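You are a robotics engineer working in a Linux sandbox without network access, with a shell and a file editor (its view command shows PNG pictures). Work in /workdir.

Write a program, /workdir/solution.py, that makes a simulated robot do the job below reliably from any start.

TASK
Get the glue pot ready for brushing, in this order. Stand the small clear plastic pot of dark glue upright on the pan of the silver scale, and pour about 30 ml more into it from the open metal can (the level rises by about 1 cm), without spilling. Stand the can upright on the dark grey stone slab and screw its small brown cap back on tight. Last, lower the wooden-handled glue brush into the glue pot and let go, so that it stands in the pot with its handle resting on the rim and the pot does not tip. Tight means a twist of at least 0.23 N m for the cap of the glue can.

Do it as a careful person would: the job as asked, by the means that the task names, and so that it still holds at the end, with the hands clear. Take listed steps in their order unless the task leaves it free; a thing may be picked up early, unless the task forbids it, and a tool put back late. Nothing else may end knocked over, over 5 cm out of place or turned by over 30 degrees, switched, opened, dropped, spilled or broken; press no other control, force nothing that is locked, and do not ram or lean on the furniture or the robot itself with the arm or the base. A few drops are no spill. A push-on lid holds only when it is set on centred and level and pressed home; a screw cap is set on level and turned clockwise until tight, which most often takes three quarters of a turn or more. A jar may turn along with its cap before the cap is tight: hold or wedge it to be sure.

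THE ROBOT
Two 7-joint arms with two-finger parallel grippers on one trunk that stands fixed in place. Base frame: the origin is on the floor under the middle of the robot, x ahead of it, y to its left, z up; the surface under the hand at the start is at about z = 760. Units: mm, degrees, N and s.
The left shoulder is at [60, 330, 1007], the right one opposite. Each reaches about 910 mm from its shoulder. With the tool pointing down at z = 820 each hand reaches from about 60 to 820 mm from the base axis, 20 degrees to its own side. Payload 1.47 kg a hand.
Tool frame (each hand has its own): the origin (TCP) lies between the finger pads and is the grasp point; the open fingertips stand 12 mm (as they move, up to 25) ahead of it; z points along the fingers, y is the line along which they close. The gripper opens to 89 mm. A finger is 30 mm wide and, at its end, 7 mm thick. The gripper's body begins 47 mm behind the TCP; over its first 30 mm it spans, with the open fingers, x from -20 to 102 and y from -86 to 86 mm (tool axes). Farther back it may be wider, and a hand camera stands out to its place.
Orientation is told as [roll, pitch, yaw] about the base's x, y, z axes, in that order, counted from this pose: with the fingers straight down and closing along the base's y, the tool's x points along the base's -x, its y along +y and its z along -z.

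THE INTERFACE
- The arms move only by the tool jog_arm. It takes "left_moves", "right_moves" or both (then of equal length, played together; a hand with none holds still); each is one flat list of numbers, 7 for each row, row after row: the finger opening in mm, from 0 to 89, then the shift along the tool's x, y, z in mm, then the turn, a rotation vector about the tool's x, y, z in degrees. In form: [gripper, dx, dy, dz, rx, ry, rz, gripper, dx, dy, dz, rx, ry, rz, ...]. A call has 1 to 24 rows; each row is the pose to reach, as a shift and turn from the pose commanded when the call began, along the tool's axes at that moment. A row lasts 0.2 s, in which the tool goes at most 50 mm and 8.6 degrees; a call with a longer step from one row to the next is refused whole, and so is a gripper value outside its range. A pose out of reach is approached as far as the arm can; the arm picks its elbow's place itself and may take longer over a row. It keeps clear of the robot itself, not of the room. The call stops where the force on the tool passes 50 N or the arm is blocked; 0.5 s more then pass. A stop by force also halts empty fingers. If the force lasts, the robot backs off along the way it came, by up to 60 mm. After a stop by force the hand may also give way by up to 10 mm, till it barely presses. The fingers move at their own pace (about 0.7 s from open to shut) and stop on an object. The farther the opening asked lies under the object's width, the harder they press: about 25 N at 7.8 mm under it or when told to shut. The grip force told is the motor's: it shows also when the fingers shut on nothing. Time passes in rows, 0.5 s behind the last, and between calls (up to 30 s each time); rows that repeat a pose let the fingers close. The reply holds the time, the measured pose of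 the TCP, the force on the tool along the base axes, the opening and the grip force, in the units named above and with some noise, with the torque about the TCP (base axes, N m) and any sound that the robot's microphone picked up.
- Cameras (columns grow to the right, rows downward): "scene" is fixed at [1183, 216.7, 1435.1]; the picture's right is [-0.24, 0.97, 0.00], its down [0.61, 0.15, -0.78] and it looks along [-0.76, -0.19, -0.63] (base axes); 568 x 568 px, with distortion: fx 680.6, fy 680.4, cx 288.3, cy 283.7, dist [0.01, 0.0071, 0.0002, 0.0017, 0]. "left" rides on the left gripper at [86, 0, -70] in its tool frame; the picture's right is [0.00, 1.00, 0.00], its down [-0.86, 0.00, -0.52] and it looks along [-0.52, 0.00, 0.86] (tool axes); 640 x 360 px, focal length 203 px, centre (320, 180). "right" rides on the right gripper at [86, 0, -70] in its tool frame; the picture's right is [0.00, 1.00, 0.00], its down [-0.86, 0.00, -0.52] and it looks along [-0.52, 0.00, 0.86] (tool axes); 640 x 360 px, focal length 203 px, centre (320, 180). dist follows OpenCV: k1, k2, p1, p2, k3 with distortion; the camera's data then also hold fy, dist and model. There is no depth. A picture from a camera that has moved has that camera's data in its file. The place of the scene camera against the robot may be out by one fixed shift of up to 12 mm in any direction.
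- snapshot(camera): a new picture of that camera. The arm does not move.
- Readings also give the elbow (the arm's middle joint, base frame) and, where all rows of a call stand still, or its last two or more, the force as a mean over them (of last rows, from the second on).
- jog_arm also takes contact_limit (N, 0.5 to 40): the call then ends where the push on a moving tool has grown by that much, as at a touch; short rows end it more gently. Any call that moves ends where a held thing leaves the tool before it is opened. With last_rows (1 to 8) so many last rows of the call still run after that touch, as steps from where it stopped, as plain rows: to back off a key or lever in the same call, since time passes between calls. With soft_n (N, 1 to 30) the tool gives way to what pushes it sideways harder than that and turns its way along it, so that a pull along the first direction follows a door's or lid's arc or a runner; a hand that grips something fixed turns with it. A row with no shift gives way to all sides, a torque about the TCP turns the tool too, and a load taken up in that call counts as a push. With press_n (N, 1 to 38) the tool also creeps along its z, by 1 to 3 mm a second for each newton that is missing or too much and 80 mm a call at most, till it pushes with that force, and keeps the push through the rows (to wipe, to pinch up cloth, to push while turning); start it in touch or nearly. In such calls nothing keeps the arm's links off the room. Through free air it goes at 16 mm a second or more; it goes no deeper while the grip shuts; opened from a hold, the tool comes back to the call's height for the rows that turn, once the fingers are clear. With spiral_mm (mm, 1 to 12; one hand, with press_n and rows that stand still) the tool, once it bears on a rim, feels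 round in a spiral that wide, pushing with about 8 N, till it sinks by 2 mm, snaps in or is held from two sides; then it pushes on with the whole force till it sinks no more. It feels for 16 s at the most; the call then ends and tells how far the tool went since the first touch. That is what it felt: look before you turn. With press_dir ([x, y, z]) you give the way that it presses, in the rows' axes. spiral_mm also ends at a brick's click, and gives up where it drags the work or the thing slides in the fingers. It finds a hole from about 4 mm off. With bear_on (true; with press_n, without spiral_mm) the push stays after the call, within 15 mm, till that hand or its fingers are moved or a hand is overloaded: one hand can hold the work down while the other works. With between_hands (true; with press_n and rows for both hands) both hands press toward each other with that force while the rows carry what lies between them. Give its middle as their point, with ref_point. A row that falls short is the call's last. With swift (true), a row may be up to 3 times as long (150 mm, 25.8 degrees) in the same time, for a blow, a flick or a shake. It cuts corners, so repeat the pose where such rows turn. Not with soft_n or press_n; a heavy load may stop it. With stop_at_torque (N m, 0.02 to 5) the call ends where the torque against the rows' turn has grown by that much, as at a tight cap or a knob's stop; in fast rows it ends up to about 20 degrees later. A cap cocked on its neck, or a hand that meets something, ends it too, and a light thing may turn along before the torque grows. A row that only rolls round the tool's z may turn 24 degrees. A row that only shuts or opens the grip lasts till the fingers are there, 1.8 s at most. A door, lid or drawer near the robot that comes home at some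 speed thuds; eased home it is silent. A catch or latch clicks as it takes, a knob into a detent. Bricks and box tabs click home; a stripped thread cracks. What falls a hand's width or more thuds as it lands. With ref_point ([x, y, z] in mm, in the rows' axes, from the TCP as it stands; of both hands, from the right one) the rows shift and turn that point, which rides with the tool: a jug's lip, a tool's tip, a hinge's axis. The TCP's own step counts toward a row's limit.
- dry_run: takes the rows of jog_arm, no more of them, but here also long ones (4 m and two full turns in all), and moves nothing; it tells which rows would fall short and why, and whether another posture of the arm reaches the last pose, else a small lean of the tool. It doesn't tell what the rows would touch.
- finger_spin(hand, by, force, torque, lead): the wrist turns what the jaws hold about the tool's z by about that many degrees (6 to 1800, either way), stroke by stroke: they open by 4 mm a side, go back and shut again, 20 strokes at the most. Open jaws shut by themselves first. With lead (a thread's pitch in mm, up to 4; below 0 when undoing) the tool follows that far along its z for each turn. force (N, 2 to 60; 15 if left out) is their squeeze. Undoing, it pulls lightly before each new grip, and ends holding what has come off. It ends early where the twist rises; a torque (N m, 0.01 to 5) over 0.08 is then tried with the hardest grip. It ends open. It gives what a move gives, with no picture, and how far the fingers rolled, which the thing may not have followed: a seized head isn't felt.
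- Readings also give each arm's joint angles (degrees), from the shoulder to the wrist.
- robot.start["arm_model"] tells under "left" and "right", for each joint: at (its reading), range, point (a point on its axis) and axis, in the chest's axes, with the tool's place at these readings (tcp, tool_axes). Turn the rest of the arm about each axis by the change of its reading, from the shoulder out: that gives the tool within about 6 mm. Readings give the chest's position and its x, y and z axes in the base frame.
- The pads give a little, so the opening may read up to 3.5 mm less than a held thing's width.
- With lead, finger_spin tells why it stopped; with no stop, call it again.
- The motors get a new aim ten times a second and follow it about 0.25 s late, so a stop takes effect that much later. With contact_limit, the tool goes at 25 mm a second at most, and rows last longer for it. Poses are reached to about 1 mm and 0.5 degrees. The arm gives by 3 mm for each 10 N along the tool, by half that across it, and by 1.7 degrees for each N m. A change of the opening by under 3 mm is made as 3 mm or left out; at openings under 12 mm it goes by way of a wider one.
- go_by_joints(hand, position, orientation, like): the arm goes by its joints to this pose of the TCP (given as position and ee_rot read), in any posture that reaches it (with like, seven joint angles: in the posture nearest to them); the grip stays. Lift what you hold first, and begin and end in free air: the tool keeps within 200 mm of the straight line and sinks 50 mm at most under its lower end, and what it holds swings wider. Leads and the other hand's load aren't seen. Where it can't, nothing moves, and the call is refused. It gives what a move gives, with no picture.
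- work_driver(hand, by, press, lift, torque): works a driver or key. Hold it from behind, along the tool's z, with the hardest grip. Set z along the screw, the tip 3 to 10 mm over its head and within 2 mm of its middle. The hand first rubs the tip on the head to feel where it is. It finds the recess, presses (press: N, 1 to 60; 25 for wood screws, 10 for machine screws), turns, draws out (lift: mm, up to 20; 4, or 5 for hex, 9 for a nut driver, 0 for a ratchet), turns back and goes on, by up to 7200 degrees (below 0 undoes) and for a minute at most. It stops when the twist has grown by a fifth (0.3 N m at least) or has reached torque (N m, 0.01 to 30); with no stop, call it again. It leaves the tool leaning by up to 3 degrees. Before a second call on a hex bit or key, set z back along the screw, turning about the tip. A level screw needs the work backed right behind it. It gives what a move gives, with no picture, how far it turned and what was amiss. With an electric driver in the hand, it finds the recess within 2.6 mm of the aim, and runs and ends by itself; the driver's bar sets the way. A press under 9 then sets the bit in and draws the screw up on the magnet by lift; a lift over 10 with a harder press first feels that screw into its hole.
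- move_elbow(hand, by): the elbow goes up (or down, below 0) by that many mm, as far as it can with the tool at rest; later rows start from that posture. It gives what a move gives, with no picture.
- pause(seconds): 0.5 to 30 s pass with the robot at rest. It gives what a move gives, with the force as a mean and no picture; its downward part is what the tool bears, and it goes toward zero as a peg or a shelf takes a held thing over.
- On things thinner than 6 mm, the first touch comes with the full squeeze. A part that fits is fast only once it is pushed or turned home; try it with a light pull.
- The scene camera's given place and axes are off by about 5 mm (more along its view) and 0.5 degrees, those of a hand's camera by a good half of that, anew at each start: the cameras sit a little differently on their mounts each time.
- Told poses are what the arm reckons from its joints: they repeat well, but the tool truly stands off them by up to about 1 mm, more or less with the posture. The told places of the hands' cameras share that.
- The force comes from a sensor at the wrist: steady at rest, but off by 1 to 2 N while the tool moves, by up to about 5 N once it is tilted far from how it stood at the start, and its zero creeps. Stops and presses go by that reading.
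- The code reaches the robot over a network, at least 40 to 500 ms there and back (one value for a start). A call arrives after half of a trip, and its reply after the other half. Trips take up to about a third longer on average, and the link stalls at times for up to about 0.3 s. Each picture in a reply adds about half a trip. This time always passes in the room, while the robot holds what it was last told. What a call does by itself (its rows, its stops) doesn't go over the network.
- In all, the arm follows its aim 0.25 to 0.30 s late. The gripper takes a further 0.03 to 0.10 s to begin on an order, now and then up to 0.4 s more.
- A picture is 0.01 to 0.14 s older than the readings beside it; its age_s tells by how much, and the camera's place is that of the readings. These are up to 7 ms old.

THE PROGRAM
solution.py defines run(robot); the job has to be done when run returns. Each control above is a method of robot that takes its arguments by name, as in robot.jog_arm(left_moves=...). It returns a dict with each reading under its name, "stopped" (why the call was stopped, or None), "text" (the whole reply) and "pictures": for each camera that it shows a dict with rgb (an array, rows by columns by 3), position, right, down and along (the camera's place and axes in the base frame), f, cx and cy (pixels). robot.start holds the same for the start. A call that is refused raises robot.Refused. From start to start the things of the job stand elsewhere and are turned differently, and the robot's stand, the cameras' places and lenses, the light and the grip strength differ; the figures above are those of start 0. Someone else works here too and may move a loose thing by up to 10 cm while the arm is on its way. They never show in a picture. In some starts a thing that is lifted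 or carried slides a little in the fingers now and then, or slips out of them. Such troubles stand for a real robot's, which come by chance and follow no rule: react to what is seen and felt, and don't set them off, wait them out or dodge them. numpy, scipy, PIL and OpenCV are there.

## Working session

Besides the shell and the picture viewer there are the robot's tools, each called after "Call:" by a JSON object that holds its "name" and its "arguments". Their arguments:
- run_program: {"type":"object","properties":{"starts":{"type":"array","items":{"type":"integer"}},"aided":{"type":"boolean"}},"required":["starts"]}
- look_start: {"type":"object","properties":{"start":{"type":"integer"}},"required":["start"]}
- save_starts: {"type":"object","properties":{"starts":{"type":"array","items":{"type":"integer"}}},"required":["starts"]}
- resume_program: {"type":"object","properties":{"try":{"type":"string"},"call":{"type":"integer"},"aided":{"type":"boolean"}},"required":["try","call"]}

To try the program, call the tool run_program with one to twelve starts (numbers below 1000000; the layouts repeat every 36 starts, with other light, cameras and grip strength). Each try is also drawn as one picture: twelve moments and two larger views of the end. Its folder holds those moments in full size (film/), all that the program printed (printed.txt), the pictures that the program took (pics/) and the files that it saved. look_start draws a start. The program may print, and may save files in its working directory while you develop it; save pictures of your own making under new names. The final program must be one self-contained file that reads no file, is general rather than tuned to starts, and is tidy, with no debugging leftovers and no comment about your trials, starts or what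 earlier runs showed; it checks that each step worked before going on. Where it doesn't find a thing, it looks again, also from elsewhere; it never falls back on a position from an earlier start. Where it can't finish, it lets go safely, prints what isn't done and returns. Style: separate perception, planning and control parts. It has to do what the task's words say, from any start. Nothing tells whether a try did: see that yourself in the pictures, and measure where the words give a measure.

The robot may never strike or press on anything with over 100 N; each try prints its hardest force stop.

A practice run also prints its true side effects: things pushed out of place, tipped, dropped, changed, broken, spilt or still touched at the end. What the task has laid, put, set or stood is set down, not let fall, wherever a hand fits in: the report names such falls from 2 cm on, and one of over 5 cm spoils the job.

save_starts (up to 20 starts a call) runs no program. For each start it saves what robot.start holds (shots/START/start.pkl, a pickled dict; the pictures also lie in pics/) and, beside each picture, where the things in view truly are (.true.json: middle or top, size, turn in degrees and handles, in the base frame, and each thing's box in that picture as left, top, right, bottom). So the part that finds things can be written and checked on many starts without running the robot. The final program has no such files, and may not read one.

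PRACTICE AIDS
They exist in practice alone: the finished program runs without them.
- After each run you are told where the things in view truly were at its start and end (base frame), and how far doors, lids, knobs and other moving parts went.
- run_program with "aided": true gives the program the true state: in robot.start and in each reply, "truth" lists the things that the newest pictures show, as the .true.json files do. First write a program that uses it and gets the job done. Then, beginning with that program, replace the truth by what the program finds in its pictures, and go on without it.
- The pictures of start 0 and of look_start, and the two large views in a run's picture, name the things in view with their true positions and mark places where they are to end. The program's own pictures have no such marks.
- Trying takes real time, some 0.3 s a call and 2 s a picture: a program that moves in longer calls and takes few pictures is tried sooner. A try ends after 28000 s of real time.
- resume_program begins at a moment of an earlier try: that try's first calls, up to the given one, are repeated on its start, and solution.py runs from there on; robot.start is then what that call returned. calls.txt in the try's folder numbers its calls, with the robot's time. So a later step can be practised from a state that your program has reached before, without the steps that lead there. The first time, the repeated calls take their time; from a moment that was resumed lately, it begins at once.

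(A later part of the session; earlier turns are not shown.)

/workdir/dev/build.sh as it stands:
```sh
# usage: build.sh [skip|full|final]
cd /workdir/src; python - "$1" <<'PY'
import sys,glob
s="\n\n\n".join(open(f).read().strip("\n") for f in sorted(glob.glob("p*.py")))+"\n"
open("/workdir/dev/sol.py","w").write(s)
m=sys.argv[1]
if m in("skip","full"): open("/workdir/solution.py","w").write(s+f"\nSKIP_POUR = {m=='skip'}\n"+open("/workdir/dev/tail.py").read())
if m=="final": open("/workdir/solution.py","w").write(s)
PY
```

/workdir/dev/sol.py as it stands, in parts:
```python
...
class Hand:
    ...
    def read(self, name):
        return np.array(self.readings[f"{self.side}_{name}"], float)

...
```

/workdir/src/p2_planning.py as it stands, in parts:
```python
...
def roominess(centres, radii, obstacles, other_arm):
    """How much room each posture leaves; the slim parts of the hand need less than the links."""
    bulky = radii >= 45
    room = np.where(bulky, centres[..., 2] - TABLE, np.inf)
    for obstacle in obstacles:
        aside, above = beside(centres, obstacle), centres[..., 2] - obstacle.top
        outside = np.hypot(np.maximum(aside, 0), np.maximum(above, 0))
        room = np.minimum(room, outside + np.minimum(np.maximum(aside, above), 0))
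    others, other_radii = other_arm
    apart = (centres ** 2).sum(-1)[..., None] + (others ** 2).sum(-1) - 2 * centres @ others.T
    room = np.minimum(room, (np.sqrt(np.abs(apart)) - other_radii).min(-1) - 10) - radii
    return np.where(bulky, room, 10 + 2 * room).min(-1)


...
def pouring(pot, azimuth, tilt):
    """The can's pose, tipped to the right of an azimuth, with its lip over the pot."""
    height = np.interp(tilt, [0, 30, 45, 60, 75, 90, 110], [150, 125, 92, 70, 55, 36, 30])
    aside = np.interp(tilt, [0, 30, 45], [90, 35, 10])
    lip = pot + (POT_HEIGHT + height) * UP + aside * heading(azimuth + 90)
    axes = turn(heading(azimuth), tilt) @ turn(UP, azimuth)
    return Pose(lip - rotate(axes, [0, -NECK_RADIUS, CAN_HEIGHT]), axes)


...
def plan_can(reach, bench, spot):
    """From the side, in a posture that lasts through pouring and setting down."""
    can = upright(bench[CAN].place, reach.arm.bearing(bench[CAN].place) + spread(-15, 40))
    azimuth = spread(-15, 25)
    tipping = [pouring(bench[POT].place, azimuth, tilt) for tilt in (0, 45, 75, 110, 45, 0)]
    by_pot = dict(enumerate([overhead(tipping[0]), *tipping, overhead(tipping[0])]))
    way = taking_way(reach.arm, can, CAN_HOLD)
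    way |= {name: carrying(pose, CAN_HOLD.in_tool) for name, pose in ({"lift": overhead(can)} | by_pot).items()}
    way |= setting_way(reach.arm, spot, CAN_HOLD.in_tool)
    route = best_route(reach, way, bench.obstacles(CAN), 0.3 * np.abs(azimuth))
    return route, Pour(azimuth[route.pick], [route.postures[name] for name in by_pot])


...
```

```bash
cd /workdir; python - <<'E'
p='src/p2_planning.py'; s=open(p).read()
s=s.replace("[150, 125, 92, 70, 55, 36, 30]","[160, 140, 112, 84, 58, 36, 30]").replace("np.interp(tilt, [0, 30, 45], [90, 35, 10])","np.interp(tilt, [0, 30, 45, 60], [90, 45, 22, 10])")
s=s.replace("- other_radii).min(-1) - 10) - radii","- other_radii).min(-1) - 20) - radii")
s=s.replace("for tilt in (0, 45, 75, 110, 45, 0)]","for tilt in (0, 45, 80, 110, 45, 0)]")
open(p,'w').write(s)
E
sh dev/build.sh skip; cat > dev/mockall.sh <<'E'
cd /workdir; OMP_NUM_THREADS=1 python dev/mock.py "range(0,36,2)" > /tmp/m0.txt 2>&1 &
OMP_NUM_THREADS=1 python dev/mock.py "range(1,36,2)" > /tmp/m1.txt 2>&1; wait; cat /tmp/m0.txt /tmp/m1.txt | grep -v "^Done"
E
sh dev/mockall.sh
```

```text
0 t260 d_pot[397.  83.  25.] op_up[35. 43. 17.] p_can[21. 35. 22.] brush[154.  54.  25.] | pot 49 can 34 az 16 reading 47 setting 50 cap 43 brace 26 brush 45 dip 50 11s
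2 t261 d_pot[357.  83.  25.] op_up[40. 43. 20.] p_can[21. 35. 25.] brush[228.  71.  25.] | pot 49 can 40 az 24 reading 47 setting 50 cap 44 brace 19 brush 46 dip 50 13s
4 t261 d_pot[372.  83.  25.] op_up[37. 43. 15.] p_can[24. 35. 25.] brush[155.  71.  25.] | pot 48 can 28 az 22 reading 47 setting 50 cap 43 brace 19 brush 46 dip 48 14s
6 t261 d_pot[283.  83.  25.] op_up[46. 43. 22.] p_can[21. 35. 24.] brush[125.  51.  26.] | pot 49 can 43 az 20 reading 47 setting 50 cap 43 brace 20 brush 45 dip 50 11s
8 t257 d_pot[348.  83.  25.] op_up[33. 43. 17.] p_can[22. 35. 25.] brush[191.  71.  25.] | pot 48 can 35 az 17 reading 47 setting 50 cap 42 brace 20 brush 46 dip 50 14s
10 t265 d_pot[301.  83.  25.] op_up[47. 43. 23.] p_can[21. 35. 22.] brush[215.  71.  25.] | pot 46 can 42 az 18 reading 46 setting 50 cap 44 brace 40 brush 43 dip 43 11s
12 t259 d_pot[252.  83.  25.] op_up[35. 43. 19.] p_can[20. 35. 19.] brush[92. 71. 25.] | pot 48 can 38 az 20 reading 47 setting 50 cap 42 brace 38 brush 46 dip 50 13s
14 t261 d_pot[466.  83.  25.] op_up[39. 43. 20.] p_can[21. 35. 18.] brush[202.  71.  25.] | pot 49 can 40 az 21 reading 47 setting 50 cap 43 brace 36 brush 45 dip 45 11s
16 t258 d_pot[359.  83.  25.] op_up[44. 43. 22.] p_can[23. 35. 25.] brush[181.  71.  25.] | pot 48 can 42 az 11 reading 47 setting 50 cap 33 brace 19 brush 46 dip 50 13s
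18 t257 d_pot[348.  83.  25.] op_up[40. 43. 16.] p_can[21. 35. 25.] brush[71. 71. 25.] | pot 30 can 31 az 22 reading 47 setting 50 cap 45 brace 25 brush 45 dip 50 13s
20 t260 d_pot[193.  83.  25.] op_up[33. 43. 21.] p_can[19. 35. 11.] brush[192.  71.  25.] | pot 46 can 42 az 8 reading 47 setting 50 cap 33 brace 27 brush 47 dip 50 14s
22 t259 d_pot[278.  83.  25.] op_up[50. 43. 18.] p_can[22. 35. 23.] brush[125.  71.  25.] | pot 48 can 37 az 12 reading 47 setting 50 cap 42 brace 20 brush 46 dip 50 13s
24 t255 d_pot[335.  83.  25.] op_up[46. 43. 20.] p_can[22. 35. 25.] brush[187.  71.  25.] | pot 49 can 37 az 13 reading 47 setting 47 cap 42 brace 46 brush 46 dip 50 13s
26 t259 d_pot[318.  83.  25.] op_up[39. 43. 24.] p_can[21. 35. 16.] brush[209.  71.  25.] | pot 48 can 42 az 16 reading 47 setting 50 cap 44 brace 19 brush 46 dip 50 11s
28 t263 d_pot[277.  83.  25.] op_up[41. 43. 23.] p_can[21. 35. 20.] brush[80. 71. 25.] | pot 47 can 43 az 19 reading 47 setting 50 cap 43 brace 40 brush 46 dip 50 12s
30 t257 d_pot[365.  83.  25.] op_up[48. 43. 17.] p_can[21. 35. 22.] brush[195.  71.  25.] | pot 49 can 33 az 19 reading 47 setting 50 cap 42 brace 25 brush 46 dip 50 13s
32 t265 d_pot[307.  83.  25.] op_up[38. 43. 25.] p_can[21. 35. 19.] brush[215.  71.  25.] | pot 43 can 42 az 16 reading 47 setting 50 cap 43 brace 37 brush 46 dip 50 13s
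34 t265 d_pot[247.  83.  25.] op_up[51. 43. 21.] p_can[23. 35. 25.] brush[190.  71.  25.] | pot 41 can 42 az 11 reading 47 setting 50 cap 44 brace 23 brush 46 dip 50 14s
1 t260 d_pot[348.  83.  25.] op_up[49. 43. 21.] p_can[24. 35. 25.] brush[172.  72.  25.] | pot 49 can 41 az 22 reading 47 setting 50 cap 44 brace 19 brush 46 dip 50 12s
3 t259 d_pot[406.  83.  25.] op_up[42. 43. 18.] p_can[21. 35. 25.] brush[244.  71.  25.] | pot 49 can 30 az 22 reading 47 setting 50 cap 44 brace 45 brush 46 dip 50 11s
5 t258 d_pot[405.  83.  25.] op_up[37. 43. 24.] p_can[24. 35. 25.] brush[151.  72.  25.] | pot 48 can 39 az 21 reading 47 setting 50 cap 43 brace 26 brush 46 dip 50 14s
7 t260 d_pot[316.  83.  25.] op_up[34. 43. 21.] p_can[23. 35. 25.] brush[141.  71.  25.] | pot 48 can 42 az 20 reading 47 setting 50 cap 43 brace 25 brush 46 dip 50 13s
9 t259 d_pot[300.  83.  25.] op_up[39. 43. 22.] p_can[22. 35. 25.] brush[110.  71.  25.] | pot 48 can 42 az 9 reading 47 setting 50 cap 33 brace 19 brush 46 dip 50 14s
11 t262 d_pot[178.  83.  25.] op_up[45. 43. 25.] p_can[23. 35. 25.] brush[182.  71.  25.] | pot 45 can 43 az 21 reading 46 setting 50 cap 44 brace 45 brush 45 dip 46 12s
13 t260 d_pot[257.  83.  25.] op_up[39. 43. 25.] p_can[21. 35. 25.] brush[212.  71.  25.] | pot 48 can 42 az 25 reading 47 setting 50 cap 29 brace 40 brush 46 dip 50 13s
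15 t258 d_pot[385.  83.  24.] op_up[36. 43. 23.] p_can[24. 35. 25.] brush[242.  71.  25.] | pot 48 can 43 az 21 reading 47 setting 50 cap 43 brace 19 brush 2 dip 50 14s
17 t258 d_pot[387.  83.  25.] op_up[34. 43. 18.] p_can[24. 35. 25.] brush[235.  71.  25.] | pot 49 can 36 az 22 reading 47 setting 50 cap 43 brace 19 brush 46 dip 50 11s
19 t263 d_pot[264.  83.  25.] op_up[38. 43. 24.] p_can[21. 35. 25.] brush[196.  71.  26.] | pot 48 can 42 az 20 reading 47 setting 46 cap 42 brace 44 brush 46 dip 50 14s
21 t263 d_pot[314.  83.  25.] op_up[34. 43. 21.] p_can[21. 35. 24.] brush[187.  54.  25.] | pot 47 can 39 az 15 reading 47 setting 50 cap 43 brace 36 brush 46 dip 50 14s
23 t256 d_pot[306.  83.  23.] op_up[35. 43. 24.] p_can[21. 35. 25.] brush[176.  71.  25.] | pot 41 can 42 az 16 reading 47 setting 50 cap 33 brace 45 brush 46 dip 50 13s
25 t256 d_pot[286.  83.  25.] op_up[37. 43. 21.] p_can[24. 35. 22.] brush[192.  71.  25.] | pot 48 can 42 az 18 reading 47 setting 50 cap 43 brace 19 brush 46 dip 50 11s
27 t261 d_pot[269.  83.  25.] op_up[52. 43. 24.] p_can[21. 35. 25.] brush[113.  71.  25.] | pot 48 can 42 az 9 reading 47 setting 50 cap 41 brace 45 brush 46 dip 50 11s
29 t261 d_pot[258.  83.  24.] op_up[45. 43. 19.] p_can[21. 35. 22.] brush[140.  69.  25.] | pot 49 can 38 az 21 reading 47 setting 50 cap 43 brace 43 brush 46 dip 50 11s
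31 t256 d_pot[363.  83.  25.] op_up[48. 43. 17.] p_can[21. 35. 22.] brush[186.  71.  25.] | pot 49 can 33 az 19 reading 47 setting 50 cap 42 brace 19 brush 46 dip 50 13s
33 t257 d_pot[348.  83.  25.] op_up[37. 43. 25.] p_can[21. 35. 25.] brush[272.  71.  25.] | pot 49 can 42 az 18 reading 47 setting 50 cap 33 brace 39 brush 46 dip 50 11s
35 t259 d_pot[377.  83.  25.] op_up[35. 43. 21.] p_can[23. 35. 25.] brush[95. 71. 25.] | pot 49 can 42 az 19 reading 47 setting 50 cap 43 brace 19 brush 46 dip 50 11s
```

```bash
cd /workdir; sh dev/build.sh full
```

```text
(no output)
```

Call:
{"name": "run_program", "arguments": {"starts": [1,15], "aided": true}}

```text
start 1: the program ran to its end; ended at 403 s after 209 calls; force stops 0; side effects: none; picture: runs/016_start1/film.png
truly, at the start (base frame, mm): glue pot middle [477.0, 114.0, 791.0], turned 164.0 degrees; glue scale pan top [668.0, 220.0, 778.0], turned -90.0 degrees; refill can of glue middle [559.0, -71.0, 843.0], turned 103.0 degrees; granite slab top [774.0, -73.0, 789.0], turned 158.0 degrees; glue brush middle [595.0, -230.0, 765.0], turned 90.0 degrees; glue pot top [477.0, 114.0, 764.0], turned 164.0 degrees; cap of the glue can middle [480.0, -230.0, 767.0], turned 90.0 degrees; lid of the glue pot middle [440.0, 280.0, 766.0], turned 90.0 degrees; glue scale tare button middle [564.0, 165.0, 779.0], slid to -0.0 (shut 0.0, open 2.0); crepe rubber block middle [440.0, -480.0, 769.0], turned 90.0 degrees; nozzle cap of the new glue bottle middle [420.0, -600.0, 898.0], turned 90.0 degrees; blunt bone folder middle [680.0, -370.0, 763.0], turned 102.0 degrees; glue scale middle [650.0, 220.0, 769.0], turned -90.0 degrees; new glue bottle middle [420.0, -600.0, 819.0], turned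 90.0 degrees
truly, at the end (base frame, mm): glue pot middle [663.0, 211.0, 809.0], turned 169.0 degrees; glue scale pan top [668.0, 220.0, 778.0], turned -90.0 degrees; refill can of glue middle [733.0, -39.0, 873.0], turned 100.0 degrees; granite slab top [774.0, -73.0, 789.0], turned 158.0 degrees; glue brush middle [687.0, 198.0, 849.0], turned 116.0 degrees; glue pot top [663.0, 211.0, 782.0], turned 169.0 degrees; nozzle cap of the new glue bottle middle [420.0, -600.0, 898.0], turned 90.0 degrees; crepe rubber block middle [440.0, -480.0, 769.0], turned 90.0 degrees; lid of the glue pot middle [440.0, 280.0, 766.0], turned 90.0 degrees; glue scale tare button middle [564.0, 165.0, 779.0], slid to -0.0 (shut 0.0, open 2.0); new glue bottle middle [420.0, -600.0, 819.0], turned 90.0 degrees; glue scale middle [650.0, 220.0, 769.0], turned -90.0 degrees; cap of the glue can middle [733.0, -39.0, 951.0], turned -160.0 degrees
truly, parts that move: glue scale tare button slides from 0 (shut) to 2 (open) mm: -0 at the start, -0 to -0 on the way, -0 at the end
   route leave room 40 q[ 40  50  -1  86   7 -33  32]
  196 t380 jog r [699.6 164.7 978.6] q[ 38  50   2  86   8 -33  28] F[-0.7  0.2  0.1] Tz 0.02,-0.09 gap 12.1/27.6   
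   v197 HELD brush at [704.4 185.5 954.9] err [-0.6 -0.5  0.9] true tilt 142 yaw 116.0 moved [0. 0. 0.] pivot [ 0.  -0.2  0. ] score 0.54
  198 t382 jog r [703.6 162.3 946.9] q[ 35  53   5  85   4 -32  30] F[-0.8 -0.1 -0.6] Tz 0.02,-0.07 gap 12.1/28.0   
  199 t386 jog r [684.8 174.7 877.9] q[ 37  61   5  83   6 -39  29] F[-1.5 -0.1  0.9] Tz 0.02,-0.04 gap 12.1/28.1 {'contact_limit': 3} stopped in row 15 (right hand): the force on the tool changed by as much as was asked; the commanded pose now  
  200 t388 jog r [683.9 175.1 876.9] q[ 38  61   4  83   6 -39  28] F[-0.7 -0.2  0.3] Tz 0.02,-0.03 gap 12.1/27.7 {'contact_limit': 3}  
  201 t389 jog r [683.9 175.1 876.9] q[ 38  61   4  83   6 -39  28] F[-0.5 -0.2 -0.3] Tz 0.02,-0.03 gap 40.0/0.1   
  202 t390 jog r [629.9 134.1 895.4] q[ 37  49   6 104   6 -49  29] F[-0.7  0.3 -0.6] Tz 0.02,-0.11 gap 40.0/0.0   
  203 t393 jog r [ 629.2  134.8 1049.9] q[ 38  29   5 108  11 -32  26] F[-1.1 -0.5  0.2] Tz 0.02,-0.04 gap 40.0/0.0   
  204 t394 jog r [ 629.7  134.7 1049.9] q[ 38  29   5 108  11 -32  26] F[-0.9 -0.1 -0.1] Tz 0.02,-0.07 gap 88.4/0.1   
   route enter room 46 q[-10 -30   0 117   3  88 146]
  205 t398 go_ r [ 389.9 -369.7 1139.8] q[ -9 -30   0 117   3  88 146] F[-0.2  0.2 -0.4] Tz 0.02,-0.02 gap 88.4/0.1   
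   route enter room 49 q[ -77   43  125   99  -41  100 -136]
  207 t401 go_ l [ 479.4  248.8 1159.6] q[ -76   44  125   99  -42  101 -135] F[ 0.1 -1.  -0.1] Tz 0.03,-0.03 gap 88.7/0.0   
   v209 n3 L760 wNone scale at [666.4 220.  778. ] err [-1.6  0.   0. ] true tilt None yaw -90.0 az 0 score 0.95
   v209 n3 L760 wNone slab at [772.9 -73.  790. ] err [-1.1 -0.   1. ] true tilt None yaw 158.0 az 67 score 0.72
   v209 n3 L760 wNone glue pot at [680.2 204.2 791. ] err [ 17.2  -6.8 -18. ] true tilt 0 yaw 169.0 az 0 score 0.76
   v209 n3 L778 w120 glue pot at [665.1 209.4 809. ] err [ 2.1 -1.6  0. ] true tilt 0 yaw 169.0 az 0 score 0.85
   v209 n3 L790 w120 glue pot at [ 828.4 -101.7  821. ] err [ 165.4 -312.7   12. ] true tilt 0 yaw 169.0 az 0 score 0.24
   v209 n3 L790 w40 capped can at [728.4 -37.4 873. ] err [-4.6  1.6  0. ] true tilt 0 yaw 100.0 az 0 score 0.79
   v209 LEAN brush handle at [638.4 224.8 853.6] err [-48.6  26.8   4.6] true tilt 139 yaw 116.0 score 0.44
STEP None real 716
Done: the pot has had 30 g of glue.
real 716

start 15: the program ran to its end; ended at 299 s after 180 calls; force stops 0; side effects: glue can cap tipped; glue can cap on the floor; picture: runs/016_start15/film.png
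truly, at the start (base frame, mm): glue pot middle [476.0, 154.0, 791.0], turned -149.0 degrees; glue scale pan top [668.0, 220.0, 778.0], turned -90.0 degrees; refill can of glue middle [503.0, -1.0, 843.0], turned 135.0 degrees; granite slab top [697.0, -103.0, 789.0], turned 0.0 degrees; glue brush middle [595.0, -230.0, 765.0], turned 90.0 degrees; glue pot top [476.0, 154.0, 764.0], turned -149.0 degrees; cap of the glue can middle [480.0, -230.0, 767.0], turned 90.0 degrees; lid of the glue pot middle [440.0, 280.0, 766.0], turned 90.0 degrees; glue scale tare button middle [564.0, 165.0, 779.0], slid to -0.0 (shut 0.0, open 2.0); glue scale middle [650.0, 220.0, 769.0], turned -90.0 degrees; granite slab middle [697.0, -103.0, 775.0], turned 0.0 degrees; crepe rubber block middle [440.0, -480.0, 769.0], turned 90.0 degrees; blunt bone folder middle [680.0, -370.0, 763.0], turned 102.0 degrees
truly, at the end (base frame, mm): glue pot middle [660.0, 209.0, 809.0], turned -148.0 degrees; glue scale pan top [668.0, 220.0, 778.0], turned -90.0 degrees; refill can of glue middle [685.0, -102.0, 873.0], turned 138.0 degrees; glue brush middle [595.0, -230.0, 765.0], turned 90.0 degrees; glue pot top [660.0, 209.0, 782.0], turned -148.0 degrees; nozzle cap of the new glue bottle middle [420.0, -600.0, 898.0], turned 90.0 degrees; crepe rubber block middle [440.0, -480.0, 769.0], turned 90.0 degrees; lid of the glue pot middle [440.0, 280.0, 766.0], turned 90.0 degrees; glue scale tare button middle [564.0, 165.0, 779.0], slid to -0.0 (shut 0.0, open 2.0); new glue bottle middle [420.0, -600.0, 819.0], turned 90.0 degrees; glue scale middle [650.0, 220.0, 769.0], turned -90.0 degrees
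truly, parts that move: glue scale tare button slides from 0 (shut) to 2 (open) mm: -0 at the start, -0 to -0 on the way, -0 at the end
 az 0 score 0.28
   v174 n2 L760 wNone brush at [ 600.1 -231.9  765.5] err [ 5.1 -1.9  0.5] true tilt 90 yaw 90.0 az -0 score 0.51
   v174 n2 L778 w120 brush at [534.7 206.5 783.5] err [-60.3 436.5  18.5] true tilt 90 yaw 90.0 az -97 score 0.27
   v174 n2 L790 w120 brush at [ 551.8 -194.8  795.5] err [-43.2  35.2  30.5] true tilt 90 yaw 90.0 az -176 score 0.21
Setback: no way for the arm with room enough.
   route enter room 49 q[ 107  -47  -54   98  -45  104 -133]
  177 t295 go_ l [ 480.6  252.2 1159.9] q[ 104  -45  -55   99  -43  102 -135] F[-0.6  0.3  0.5] Tz -0.02,-0.02 gap 88.7/0.1   
   route enter room 49 q[ 105  -78  -35  110  -54  129 -150]
  178 t298 go_ r [ 390.2 -368.9 1139.8] q[ 102  -76  -36  110  -52  126 -151] F[-0.3  0.5 -0.3] Tz -0.02,-0.01 gap 88.3/0.0   
   v180 n4 L760 wNone scale at [669.  218.4 778. ] err [ 1.  -1.6  0. ] true tilt None yaw -90.0 az 0 score 0.99
   v180 n4 L760 wNone slab at [ 698. -104.  790.] err [ 1. -1.  1.] true tilt None yaw 0.0 az 1 score 0.77
   v180 n4 L760 wNone glue pot at [672.  211.5 791. ] err [ 12.    2.5 -18. ] true tilt 0 yaw -148.0 az 0 score 0.68
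   v180 n4 L778 w120 glue pot at [662.1 209.8 809. ] err [2.1 0.8 0. ] true tilt 0 yaw -148.0 az 0 score 0.82
   v180 n4 L790 w120 glue pot at [722.5 -94.1 821. ] err [  62.5 -303.1   12. ] true tilt 0 yaw -148.0 az 0 score 0.21
   v180 n4 L760 wNone can at [721.  -73.5 843. ] err [ 36.   28.5 -30. ] true tilt 0 yaw 138.0 az 0 score 0.39
   v180 n4 L778 w120 can at [575.7 221.4 861. ] err [-109.3  323.4  -12. ] true tilt 0 yaw 138.0 az 0 score 0.22
   v180 n4 L790 w120 can at [ 686.3 -101.3  873. ] err [1.3 0.7 0. ] true tilt 0 yaw 138.0 az 0 score 0.66
STEP cap_can real 595
   v180 n4 L760 wNone cap at [694.2 208.6 767.5] err [ 210.2  439.6 -225.5] true tilt 0 yaw 91.0 az 0 score 0.50
   v180 n4 L778 w120 cap at [682.  210.5 785.5] err [ 198.   441.5 -207.5] true tilt 0 yaw 91.0 az 0 score 0.58
   v180 n4 L790 w120 cap at [ 727.6 -117.5  797.5] err [ 243.6  113.5 -195.5] true tilt 0 yaw 91.0 az 0 score 0.26
   v180 n4 L760 wNone brush at [ 599.8 -230.5  765.5] err [ 4.8 -0.5  0.5] true tilt 90 yaw 90.0 az 0 score 0.56
   v180 n4 L778 w120 brush at [536.3 217.3 783.5] err [-58.7 447.3  18.5] true tilt 90 yaw 90.0 az -97 score 0.29
   v180 n4 L790 w120 brush at [ 590.1 -131.   795.5] err [-4.9 99.  30.5] true tilt 90 yaw 90.0 az 97 score 0.31
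Setback: no way for the arm with room enough.
Not done: screw the cap on tight; stand the brush in the pot
real 601
```

```bash
cd /workdir; cat > dev/brief.sh <<'E'
# brief.sh RUN : the log without the survey's side searches
grep -v "L7[679]. w\(None\|120\)" /workdir/runs/$1/printed.txt | cut -c1-${2:-200}
E
sh dev/brief.sh 016_start15 | grep -n "" | sed -n 1,175p
```

```text
1:   route enter room 49 q[  79  -26  -49  101  -23   89 -150]
2:    5 t3 go_ l [ 480.8  250.3 1160.2] q[  77  -25  -48  101  -22   89 -151] F[-0.3 -0.4  0.2] Tz 0.01,0.0 gap 88.7/0.1   
3:   route enter room 49 q[ 105  -78  -35  110  -54  129 -150]
4:    6 t5 go_ r [ 389.8 -370.5 1140.2] q[ 102  -76  -36  110  -52  126 -152] F[-0.5  0.2  0. ] Tz 0.01,-0.01 gap 88.7/0.0   
5:STEP stand_pot real 13
6:   route leave room 49 q[ 119  -41  -71  106  -39   90 -127]
7:    9 t10 go_ l [ 476.5  153.  1049.3] q[ 118  -40  -72  106  -37   89 -128] F[-0.4  0.   0.1] Tz -0.01,0.0 gap 88.7/0.1   
8:   10 t11 jog l [477.4 153.3 948.8] q[ 119  -43  -80  119  -44   76 -125] F[-0.3 -0.4 -0.2] Tz 0.01,0.0 gap 88.7/0.0   
9:   v11 n1 L760 w48 glue pot at [475.8 152.9 791. ] err [-0.2 -1.1  0. ] true tilt 0 yaw -149.0 az 0 score 0.74
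10:   12 t13 jog l [476.2 153.  868.1] q[ 124  -44  -91  125  -50   65 -121] F[-0.6 -0.3  0.4] Tz 0.0,0.0 gap 88.7/0.1   
11:   v13 n1 L760 w48 glue pot at [474.7 154.  791. ] err [-1.3 -0.   0. ] true tilt 0 yaw -149.0 az 0 score 0.72
12:   14 t14 jog l [475.6 153.9 848.8] q[ 125  -45  -94  126  -53   63 -120] F[-0.1 -0.3  0.6] Tz 0.0,-0.01 gap 88.7/0.1   
13:   15 t16 jog l [475.4 153.3 798.5] q[ 130  -48 -103  128  -59   57 -117] F[ 0.  -0.1  0.2] Tz 0.0,-0.01 gap 88.7/0.0 {'contact_limit': 5}  
14:   16 t18 jog l [475.5 153.6 798.6] q[ 130  -48 -103  128  -59   57 -118] F[ 0.  -0.1  0.2] Tz 0.0,-0.01 gap 67.6/23.6   
15:   17 t20 jog l [475.6 154.  832.9] q[ 126  -46  -97  127  -54   61 -120] F[-0.2 -0.1 -0.8] Tz 0.0,-0.01 gap 67.6/23.9   
16:   v18 HELD glue pot at [475.6 154.  823.1] err [-0.4 -0.  -1.9] true tilt 0 yaw -149.0 moved [0.  0.  2.8] pivot [0. 0. 0.] score 0.73
17:   21 t24 jog l [659.2 208.6 832.1] q[ 146  -59 -112   87  -57   73 -138] F[ 0.1 -0.2 -0.5] Tz -0.01,-0.01 gap 67.6/24.0   
18:   22 t25 jog l [659.  208.9 833.6] q[ 146  -59 -112   87  -57   73 -138] F[-0.1  0.2 -0.7] Tz 0.0,-0.01 gap 67.6/23.8   
19:   23 t27 jog l [659.2 208.6 816.6] q[ 146  -61 -113   88  -58   71 -137] F[-0.1 -0.3  0.5] Tz 0.01,0.0 gap 67.6/24.1 {'contact_limit': 3} stopped in row 6 (left hand): the force on the tool changed b
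20:   24 t28 jog l [659.2 208.6 816.5] q[ 146  -61 -113   88  -58   71 -137] F[-0.3 -0.4  0.5] Tz 0.01,-0.01 gap 88.7/0.0   
21:   25 t29 jog l [658.9 208.7 886.2] q[ 145  -56 -108   84  -54   78 -139] F[-0.1 -0.2  0.1] Tz -0.01,0.0 gap 88.7/0.2   
22:   26 t31 jog l [ 642.6  212.8 1050.3] q[ 148  -46 -102   68  -45   96 -145] F[-0.3  0.1  0.1] Tz 0.0,-0.01 gap 88.7/0.2   
23:   route enter room 49 q[ 102  -42  -55   99  -40   99 -137]
24:   27 t33 go_ l [ 479.2  249.4 1160.2] q[  99  -40  -55  100  -38   98 -138] F[-0.5 -0.4  0.4] Tz 0.01,0.0 gap 88.7/0.1   
25:STEP top_up real 56
26:   route leave room 29 q[  12  -32   33  149 -116   20  141]
27:   30 t42 go_ l [ 412.2   25.6 1049.9] q[  15  -31   30  150 -116   22  140] F[ 0.4 -0.4  0.5] Tz 0.07,0.0 gap 88.7/0.1   
28:   31 t45 jog l [412.7  26.1 910.4] q[  18   -6   37  155 -131   51  160] F[ 0.1 -0.5  0.3] Tz 0.09,0.0 gap 88.7/0.0   
29:   v32 n1 L760 w48 can at [502.5  -0.4 843. ] err [-0.5  0.6  0. ] true tilt 0 yaw 135.0 az 0 score 0.95
30:   33 t47 jog l [449.8  14.5 862.8] q[  16   12   35  150 -140   62  161] F[-0.1 -0.3  0.3] Tz 0.07,0.0 gap 88.7/0.1   
31:   v34 n1 L760 w48 can at [502.2   0.1 843. ] err [-0.8  1.1  0. ] true tilt 0 yaw 135.0 az 0 score 0.98
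32:   35 t48 jog l [449.1  15.2 840.2] q[  17   17   34  149 -142   67  162] F[0.  0.  0.5] Tz 0.02,-0.01 gap 88.7/0.1   
33:   36 t51 jog l [496.9   1.  840.2] q[  15   22   31  141 -146   64  159] F[-0.3 -0.3  0.4] Tz 0.07,-0.01 gap 88.7/0.0 {'contact_limit': 5}  
34:   37 t53 pau l [497.3   1.  840.6] q[  15   22   31  141 -146   64  159] F[-0.2 -0.4  0.4] Tz 0.08,-0.01 gap 88.7/0.0   
35:   38 t54 jog l [497.3   0.8 840.7] q[  15   22   31  141 -146   64  159] F[ 0.2 -0.8  0.5] Tz 0.07,-0.01 gap 84.4/23.0   
36:   39 t55 jog l [497.2   1.7 869.9] q[  14   16   32  142 -144   58  158] F[ 0.  -0.3 -3.3] Tz 0.07,-0.01 gap 84.4/24.1   
37:   v40 HELD can at [503.3   1.  871.3] err [ 0.3  1.  -0.7] true tilt 0 yaw 135.0 moved [-1.  -1.   1.6] pivot [-0.   0.5 -0. ] score 0.94
38:   41 t57 pau l [497.3   1.4 869.9] q[  14   16   32  142 -144   58  158] F[-0.1 -0.2 -3.4] Tz 0.06,-0.01 gap 84.4/24.2   
39:   42 t59 jog l [495.6   0.1 982.1] q[  12   -4   33  140 -134   38  151] F[-0.2 -0.6 -3.6] Tz 0.1,-0.01 gap 84.4/23.7   
40:   v43 HELD can at [504.3  -1.4 982.8] err [ 3.3 -0.4 -1.2] true tilt 0 yaw 135.0 moved [-3.8 -1.   2.3] pivot [ 0.  -0.1  0. ] score 0.97
41:   WEIGHT 3.93 az 16.193845564082313 brink 87.91603300312781
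42:   46 t64 jog l [621.3 307.  981.7] q[  -4   -1   13  136 -138   36  151] F[-0.1 -0.1 -3.1] Tz 0.02,0.0 gap 84.4/24.3   
43:   v47 HELD can at [627.6 309.9 982.9] err [ 0.6  0.9 -1.1] true tilt 0 yaw 168.0 moved [-1.8 -1.   1.7] pivot [-0.   0.1 -0. ] score 1.00
44:   route look room 47 q[  44   24   -7   71    2   84 -132]
45:   48 t68 go_ r [ 520.8   46.3 1049.7] q[  43   24   -5   71    1   84 -131] F[-0.3  0.3 -0.1] Tz 0.04,0.0 gap 88.7/0.0   
46:   49 t70 jog r [ 520.8   46.4 1049.8] q[  43   24   -5   71    1   84 -131] F[-0.3  0.2 -0.2] Tz 0.03,0.0 gap 14.1/0.1   
47:   50 t72 jog r [559.4  40.3 862.1] q[  39   35   -3   86    2   59 -134] F[0.  0.2 0. ] Tz 0.05,0.0 gap 14.1/0.1   
48:   v51 DISPLAY 106 real 120
49:   52 t74 jog l [622.6 306.  915.3] q[  -3    8   13  138 -144   46  158] F[-0.1 -0.4 -3.3] Tz 0.07,0.0 gap 83.6/22.3   
50:   53 t77 jog l [624.6 301.5 913.9] q[   2   11   13  137 -131   55  123] F[-0.3 -0.3 -3.5] Tz 0.04,0.0 gap 83.6/22.6   
51:   54 t79 jog l [626.5 294.1 902.6] q[   2   16   17  135 -128   63  108] F[ 0.1 -0.1 -3.2] Tz 0.02,0.0 gap 83.6/23.0   
52:   55 t81 jog l [626.9 292.6 894.5] q[   5   20   16  134 -126   70   94] F[-0.2 -0.3 -3.4] Tz 0.02,0.0 gap 83.6/22.4   
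53:   v56 HELD can at [631.6 297.  893.9] err [-1.4  1.   0.9] true tilt 60 yaw -177.0 moved [-0.8 -1.   5.7] pivot [-0.   0.8 -0. ] score 1.00
54:   v57 n1 L778 w48 glue pot at [660.1 208.4 809. ] err [ 0.1 -0.6  0. ] true tilt 0 yaw -148.0 az 0 score 0.54
55:   v58 DISPLAY 106 real 141
56:   59 t86 jog l [627.8 293.9 891.5] q[   9   24   13  134 -127   78   75] F[-0.2 -0.3 -3.5] Tz 0.05,0.0 gap 83.6/22.3   
57:   v60 DISPLAY 107 real 167
58:   POUR (np.float64(91.41603300312781), 4, 1) brink 91.17182622950928
59:   v61 HELD can at [650.5 307.7 891.7] err [16.5  9.7  0.7] true tilt 83 yaw -168.0 moved [-19.8  -1.   12.5] pivot [ 0.  -5.2  0. ] score 0.85
60:   62 t91 jog l [611.1 281.8 891.5] q[  12   26   15  132 -117   84   70] F[-0.2 -0.2 -3.5] Tz 0.02,0.0 gap 83.6/22.3   
61:   v63 DISPLAY 117 real 203
62:   POUR (np.float64(94.67182622950928), 4, 10) brink 92.2297584933239
63:   v64 HELD can at [630.6 296.9 891.9] err [13.6 10.9  0.9] true tilt 87 yaw -160.0 moved [-18.   -1.   11.8] pivot [ 0.  -4.7  0. ] score 0.84
64:   65 t94 jog l [613.3 282.4 890.9] q[  13   26   15  132 -118   84   69] F[ 0.  -0.2 -3.5] Tz 0.04,-0.01 gap 83.6/22.4   
65:   v66 DISPLAY 130 real 231
66:   POUR (np.float64(95.7297584933239), 4, 13) brink 92.5550704362829
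67:   v67 HELD can at [631.5 296.5 891.6] err [12.5  9.5  0.6] true tilt 88 yaw -160.0 moved [-16.6  -1.   11.1] pivot [ 0. -4.  0.] score 0.83
68:   68 t98 jog l [614.1 283.9 890.9] q[  12   25   14  132 -119   83   70] F[-0.1 -0.1 -3.1] Tz 0.01,-0.01 gap 83.6/22.4   
69:   v69 DISPLAY 136 real 256
70:   POUR (np.float64(94.67628255749503), 4, 6) brink 93.21104191578381
71:   v70 HELD can at [635.  299.3 891.3] err [16.  11.3  0.3] true tilt 87 yaw -161.0 moved [-19.2  -1.   12.3] pivot [ 0.  -5.1  0. ] score 0.85
72:   71 t101 jog l [610.3 281.4 898.2] q[   8   18   17  134 -116   70   90] F[-0.6  0.3 -3.2] Tz -0.04,0.0 gap 83.6/22.5   
73:   72 t103 jog l [611.6 282.5 910.8] q[   4   13   17  135 -118   61  102] F[ 0.  -0.2 -3.4] Tz 0.04,0.0 gap 83.6/22.4   
74:   73 t104 jog l [609.1 291.9 923.3] q[   0    7   16  137 -122   51  116] F[ 0.1 -0.2 -3.5] Tz 0.05,0.0 gap 83.6/22.7   
75:   74 t106 jog l [606.2 302.6 926.7] q[  -5    3   14  139 -138   37  153] F[-0.1 -0.3 -3.4] Tz 0.05,0.0 gap 83.6/22.3   
76:   75 t108 jog l [604.8 301.8 993.4] q[  -6   -6   12  137 -130   28  143] F[-0.1 -0.5 -3.2] Tz 0.07,0.0 gap 83.6/22.8   
77:   76 t110 jog r [ 520.5   46.6 1050.6] q[  42   24   -3   71    1   84 -131] F[ 0.2  0.3 -0.5] Tz 0.08,-0.01 gap 14.1/0.1   
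78:   77 t112 jog r [ 520.8   46.7 1050.7] q[  42   25   -3   71    1   84 -131] F[ 0.   0.3 -0.1] Tz 0.07,0.0 gap 88.3/0.1   
79:   route enter room 47 q[ 107  -79  -34  110  -55  131 -149]
80:   78 t115 go_ r [ 390.1 -369.4 1140.4] q[ 104  -78  -35  110  -53  128 -150] F[-0.3  0.5 -0.5] Tz 0.08,-0.01 gap 88.3/0.0   
81:   v79 HELD can at [614.4 305.4 988.1] err [ 3.4  2.4 -1.9] true tilt 6 yaw 170.0 moved [-5.6 -1.   7. ] pivot [ 0.  -0.7  0. ] score 0.89
82:   route leave room 50 q[  15   33   28   95 -131   34  128]
83:   82 t121 jog l [676.4 -99.1 987.3] q[  16   33   27   95 -131   34  127] F[ 0.  -0.4 -3.5] Tz 0.06,-0.01 gap 83.6/22.3   
84:   v83 HELD can at [ 684.9 -100.6  983.6] err [ 1.9  0.4 -1.4] true tilt 1 yaw 137.0 moved [-3.6 -1.   6.5] pivot [-0.  0. -0.] score 0.95
85:   84 t123 jog l [ 677.9 -100.4  891.1] q[  17   43   27   95 -144   42  138] F[ 0.1 -0.1 -3.3] Tz 0.02,-0.01 gap 83.6/22.5   
86:   85 t125 jog l [678.6 -99.8 875.1] q[  17   45   27   95 -145   44  139] F[ 0.1 -0.6 -1.6] Tz 0.09,-0.01 gap 83.6/22.1 {'contact_limit': 4} stopped in row 6 (left hand): the force on the tool change
87:   86 t126 jog l [678.7 -99.8 875.3] q[  17   45   27   95 -145   44  139] F[ 0.2 -0.2  0.6] Tz 0.04,-0.01 gap 88.7/0.1   
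88:   87 t128 jog l [613.4 -79.6 893.3] q[  16   33   29  112 -143   49  144] F[ 0.1 -0.1  0.1] Tz 0.01,-0.01 gap 88.7/0.0   
89:   88 t130 jog l [ 613.4  -80.4 1049.5] q[  12   17   31  108 -124   33  127] F[0.4 0.  0.2] Tz 0.0,0.0 gap 88.7/0.0   
90:   route enter room 45 q[-92 -56  52  97  51 109 150]
91:   89 t135 go_ l [ 479.9  249.7 1160.4] q[-90 -54  53  98  49 107 151] F[ 0.  -0.1  0.4] Tz 0.0,0.0 gap 88.7/0.1   
92:STEP cap_can real 331
93:   route leave room 44 q[   3   70  102   91 -107   83   65]
94:   92 t142 go_ l [ 477.8 -229.5 1050.8] q[   2   65   99   91 -103   80   66] F[0.  0.1 0.1] Tz -0.01,-0.01 gap 88.7/0.1   
95:   93 t144 jog l [ 478.5 -228.9 1050.3] q[   2   65   99   91 -103   80   66] F[0.1 0.  0.3] Tz 0.0,0.0 gap 54.7/0.0   
96:   94 t145 jog l [ 478.6 -228.   899.2] q[   0   74   87  100 -116   71   77] F[0.2 0.  0.3] Tz 0.0,0.0 gap 54.7/0.1   
97:   v95 n1 L760 w48 cap at [ 481.1 -230.2  767.5] err [ 1.1 -0.2  0.5] true tilt 0 yaw 90.0 az 0 score 1.00
98:   96 t147 jog l [ 476.4 -226.9  835.3] q[   1   78   81  101 -122   68   81] F[ 0.1 -0.2  0.5] Tz 0.02,0.0 gap 54.7/0.0   
99:   v97 n1 L760 w48 cap at [ 480.2 -230.2  767.5] err [ 0.2 -0.2  0.5] true tilt 0 yaw 90.0 az 0 score 1.00
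100:   98 t148 jog l [ 476.  -227.5  815. ] q[   2   79   79  100 -124   67   82] F[ 0.  -0.2  0.2] Tz 0.01,0.0 gap 54.7/0.1   
101:   99 t150 jog l [ 476.5 -226.6  789.9] q[   2   81   77  100 -126   66   84] F[0.1 0.  0.1] Tz 0.01,-0.01 gap 54.7/0.0 {'contact_limit': 5}  
102:  100 t152 jog l [ 476.4 -226.5  789.7] q[   2   81   77  100 -126   66   84] F[-0.1  0.   0.2] Tz 0.01,-0.01 gap 36.9/24.0   
103:  101 t153 jog l [ 476.4 -226.7  810. ] q[   2   79   79  100 -124   66   83] F[ 0.2 -0.2  0.3] Tz 0.0,-0.01 gap 36.9/23.7   
104:  102 t155 jog l [ 479.1 -228.5 1015.5] q[   1   67   96   94 -105   78   69] F[-0.1 -0.1  0.9] Tz 0.03,0.0 gap 36.9/23.0   
105:  103 t157 jog l [ 571.2  -89.7 1026.1] q[ -18   66  100  102 -104   80   72] F[ 0.2 -0.1  0.6] Tz 0.01,0.0 gap 0.0/19.7  stopped in row 5 (left hand): the held thing left the tool; the commanded pose
106:Setback: the cap has left the fingers.
107:  104 t158 jog l [ 571.4  -89.7 1026.2] q[ -18   66  100  102 -104   80   72] F[0.2 0.  0.5] Tz 0.0,0.0 gap 55.3/0.0   
108:  105 t159 jog l [ 525.6  -76.8 1078. ] q[-22  62 108 106 -98  86  73] F[-0.1 -0.2  0.3] Tz 0.02,0.0 gap 55.3/0.2   
109:  106 t160 jog l [ 525.9  -76.9 1078. ] q[-22  62 108 106 -98  86  73] F[-0.1 -0.2  0.1] Tz 0.02,0.0 gap 55.3/0.2   
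110:  107 t161 jog l [ 525.9  -76.9 1078. ] q[-22  62 108 106 -98  86  73] F[-0.2 -0.2  0.2] Tz 0.03,0.0 gap 88.7/0.0   
111:   route enter room 46 q[-92 -56  52  97  51 109 149]
112:  108 t166 go_ l [ 479.9  249.8 1160.7] q[-90 -54  52  98  49 107 151] F[ 0.2 -0.2  0.4] Tz 0.0,0.0 gap 88.7/0.1   
113:STEP cap_can real 374
114:   route enter room 44 q[-102  -81   38   88   89  129  152]
115:  111 t169 go_ l [ 500.7   60.4 1150.1] q[-81 -58  60  90  60 101 159] F[0.  0.1 0.9] Tz -0.01,-0.01 gap 88.7/0.0   
116:   route enter room 50 q[ 121  -67  -51  100  -66  111 -136]
117:  112 t172 go_ r [ 520.3 -260.1 1129.9] q[ 119  -64  -53  100  -63  109 -137] F[-0.5  0.5 -0.4] Tz 0.0,-0.02 gap 88.3/0.1   
118:Setback: no way for the arm with room enough.
119:   route enter room 42 q[ 150  -83  -28   93  -84  148 -113]
120:  117 t184 go_ l [ 480.   250.1 1160.4] q[  49  -17  -30  102  -11   86 -160] F[0.  0.4 0.6] Tz -0.02,-0.02 gap 88.7/0.0   
121:   route enter room 49 q[ 105  -78  -35  110  -54  129 -150]
122:  118 t186 go_ r [ 389.8 -370.2 1139.9] q[  96  -72  -38  111  -50  122 -156] F[-0.2  0.6 -0.4] Tz -0.01,-0.01 gap 88.3/0.0   
123:STEP cap_can real 403
124:Setback: no way for the arm with room enough.
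125:STEP cap_can real 416
126:   route enter room 41 q[ 151  -61  -57   89  -71  111 -123]
127:  123 t198 go_ l [ 499.6   60.2 1150.4] q[ 149  -58  -59   89  -68  108 -124] F[0.  0.3 0.6] Tz -0.03,-0.01 gap 88.7/0.0   
128:   route enter room 48 q[ 141  -86  -35   98  -86  136 -130]
129:  124 t200 go_ r [ 520.3 -259.5 1129.5] q[ 111  -56  -57  101  -55  100 -142] F[-0.2  0.4 -0.3] Tz -0.01,-0.01 gap 88.3/0.1   
130:Setback: no way for the arm with room enough.
131:   route enter room 49 q[ 130  -69  -43   95  -66  127 -119]
132:  129 t207 go_ l [ 480.8  249.  1159.9] q[ 121  -60  -49   96  -58  116 -124] F[0.1 0.  0.3] Tz -0.01,-0.02 gap 88.7/0.0   
133:   route enter room 49 q[ 105  -78  -35  110  -54  129 -150]
134:  130 t210 go_ r [ 390.1 -369.9 1139.5] q[ 103  -77  -36  110  -52  127 -151] F[-0.1  0.4 -0.1] Tz -0.01,-0.01 gap 88.3/0.1   
135:STEP cap_can real 442
136:Setback: no way for the arm with room enough.
137:STEP cap_can real 454
138:   route enter room 49 q[ 140  -45  -67   91  -55   96 -130]
139:  135 t220 go_ l [ 500.3   60.8 1150.1] q[ 139  -43  -68   91  -52   95 -131] F[0.1 0.1 0.6] Tz -0.01,0.0 gap 88.7/0.1   
140:   route enter room 49 q[ 119  -66  -52  100  -64  110 -137]
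141:  136 t223 go_ r [ 520.7 -260.2 1129.9] q[ 117  -63  -54  100  -62  107 -138] F[-0.5  0.4 -0.5] Tz -0.02,-0.02 gap 88.3/0.0   
142:Setback: no way for the arm with room enough.
143:   route enter room 49 q[ 119  -59  -50   97  -56  115 -125]
144:  141 t231 go_ l [ 480.9  248.8 1160.3] q[ 116  -56  -52   97  -54  112 -127] F[0.1 0.3 0.7] Tz -0.01,-0.01 gap 88.7/0.1   
145:   route enter room 49 q[ 105  -78  -35  110  -54  129 -150]
146:  142 t233 go_ r [ 389.6 -370.3 1140.4] q[  95  -71  -39  111  -49  120 -157] F[-0.4  0.5 -0.4] Tz -0.01,0.0 gap 88.3/0.1   
147:STEP cap_can real 479
148:Setback: no way for the arm with room enough.
149:STEP cap_can real 493
150:   route enter room 49 q[ 137  -39  -70   91  -48   91 -133]
151:  147 t244 go_ l [ 500.3   60.7 1150.1] q[ 135  -37  -70   92  -46   90 -134] F[-0.3  0.2  0.2] Tz -0.01,0.0 gap 88.7/0.0   
152:   route enter room 46 q[ 142  -86  -34   98  -87  137 -130]
153:  148 t247 go_ r [ 519.8 -260.4 1129.8] q[ 110  -54  -57  101  -54   99 -142] F[-0.6  0.4 -0.2] Tz 0.0,-0.02 gap 88.3/0.0   
154:Setback: no way for the arm with room enough.
155:   route enter room 49 q[ 115  -55  -52   97  -52  111 -128]
156:  153 t253 go_ l [ 480.2  251.8 1159.6] q[ 112  -53  -53   98  -50  108 -129] F[0.2 0.3 0.5] Tz -0.01,-0.02 gap 88.7/0.1   
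157:   route enter room 49 q[ 105  -78  -35  110  -54  129 -150]
158:  154 t256 go_ r [ 390.2 -370.9 1139.8] q[ 102  -76  -36  110  -52  127 -152] F[-0.1  0.2 -0.2] Tz 0.0,0.0 gap 88.3/0.1   
159:STEP cap_can real 517
160:Setback: no way for the arm with room enough.
161:STEP cap_can real 529
162:   route enter room 49 q[ 133  -33  -72   92  -42   87 -136]
163:  159 t266 go_ l [ 500.4   60.6 1150. ] q[ 132  -31  -73   92  -40   86 -138] F[ 0.1 -0.5  0.4] Tz 0.01,0.0 gap 88.7/0.1   
164:   route enter room 49 q[ 119  -65  -52  100  -64  110 -137]
165:  160 t268 go_ r [ 520.2 -259.4 1130.1] q[ 117  -63  -54  100  -62  107 -138] F[-0.6  0.6 -0.4] Tz -0.01,-0.02 gap 88.3/0.0   
166:Setback: no way for the arm with room enough.
167:   route enter room 49 q[ 111  -51  -53   98  -48  107 -130]
168:  165 t275 go_ l [ 480.6  251.9 1160.1] q[ 108  -48  -54   98  -46  105 -132] F[ 0.1 -0.1  0.4] Tz 0.0,-0.02 gap 88.7/0.0   
169:   route enter room 49 q[ 105  -78  -35  110  -54  129 -150]
170:  166 t277 go_ r [ 390.3 -371.1 1140.3] q[  95  -71  -39  111  -49  120 -157] F[-0.1  0.  -0.3] Tz 0.0,0.01 gap 88.3/0.0   
171:STEP cap_can real 554
172:Setback: no way for the arm with room enough.
173:STEP cap_can real 569
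174:   route enter room 49 q[ 129  -28  -74   93  -36   84 -140]
175:  171 t287 go_ l [ 500.6   60.9 1149.2] q[ 128  -26  -74   93  -34   83 -141] F[-0.3  0.4  0.6] Tz -0.03,0.0 gap 88.7/0.1   
```

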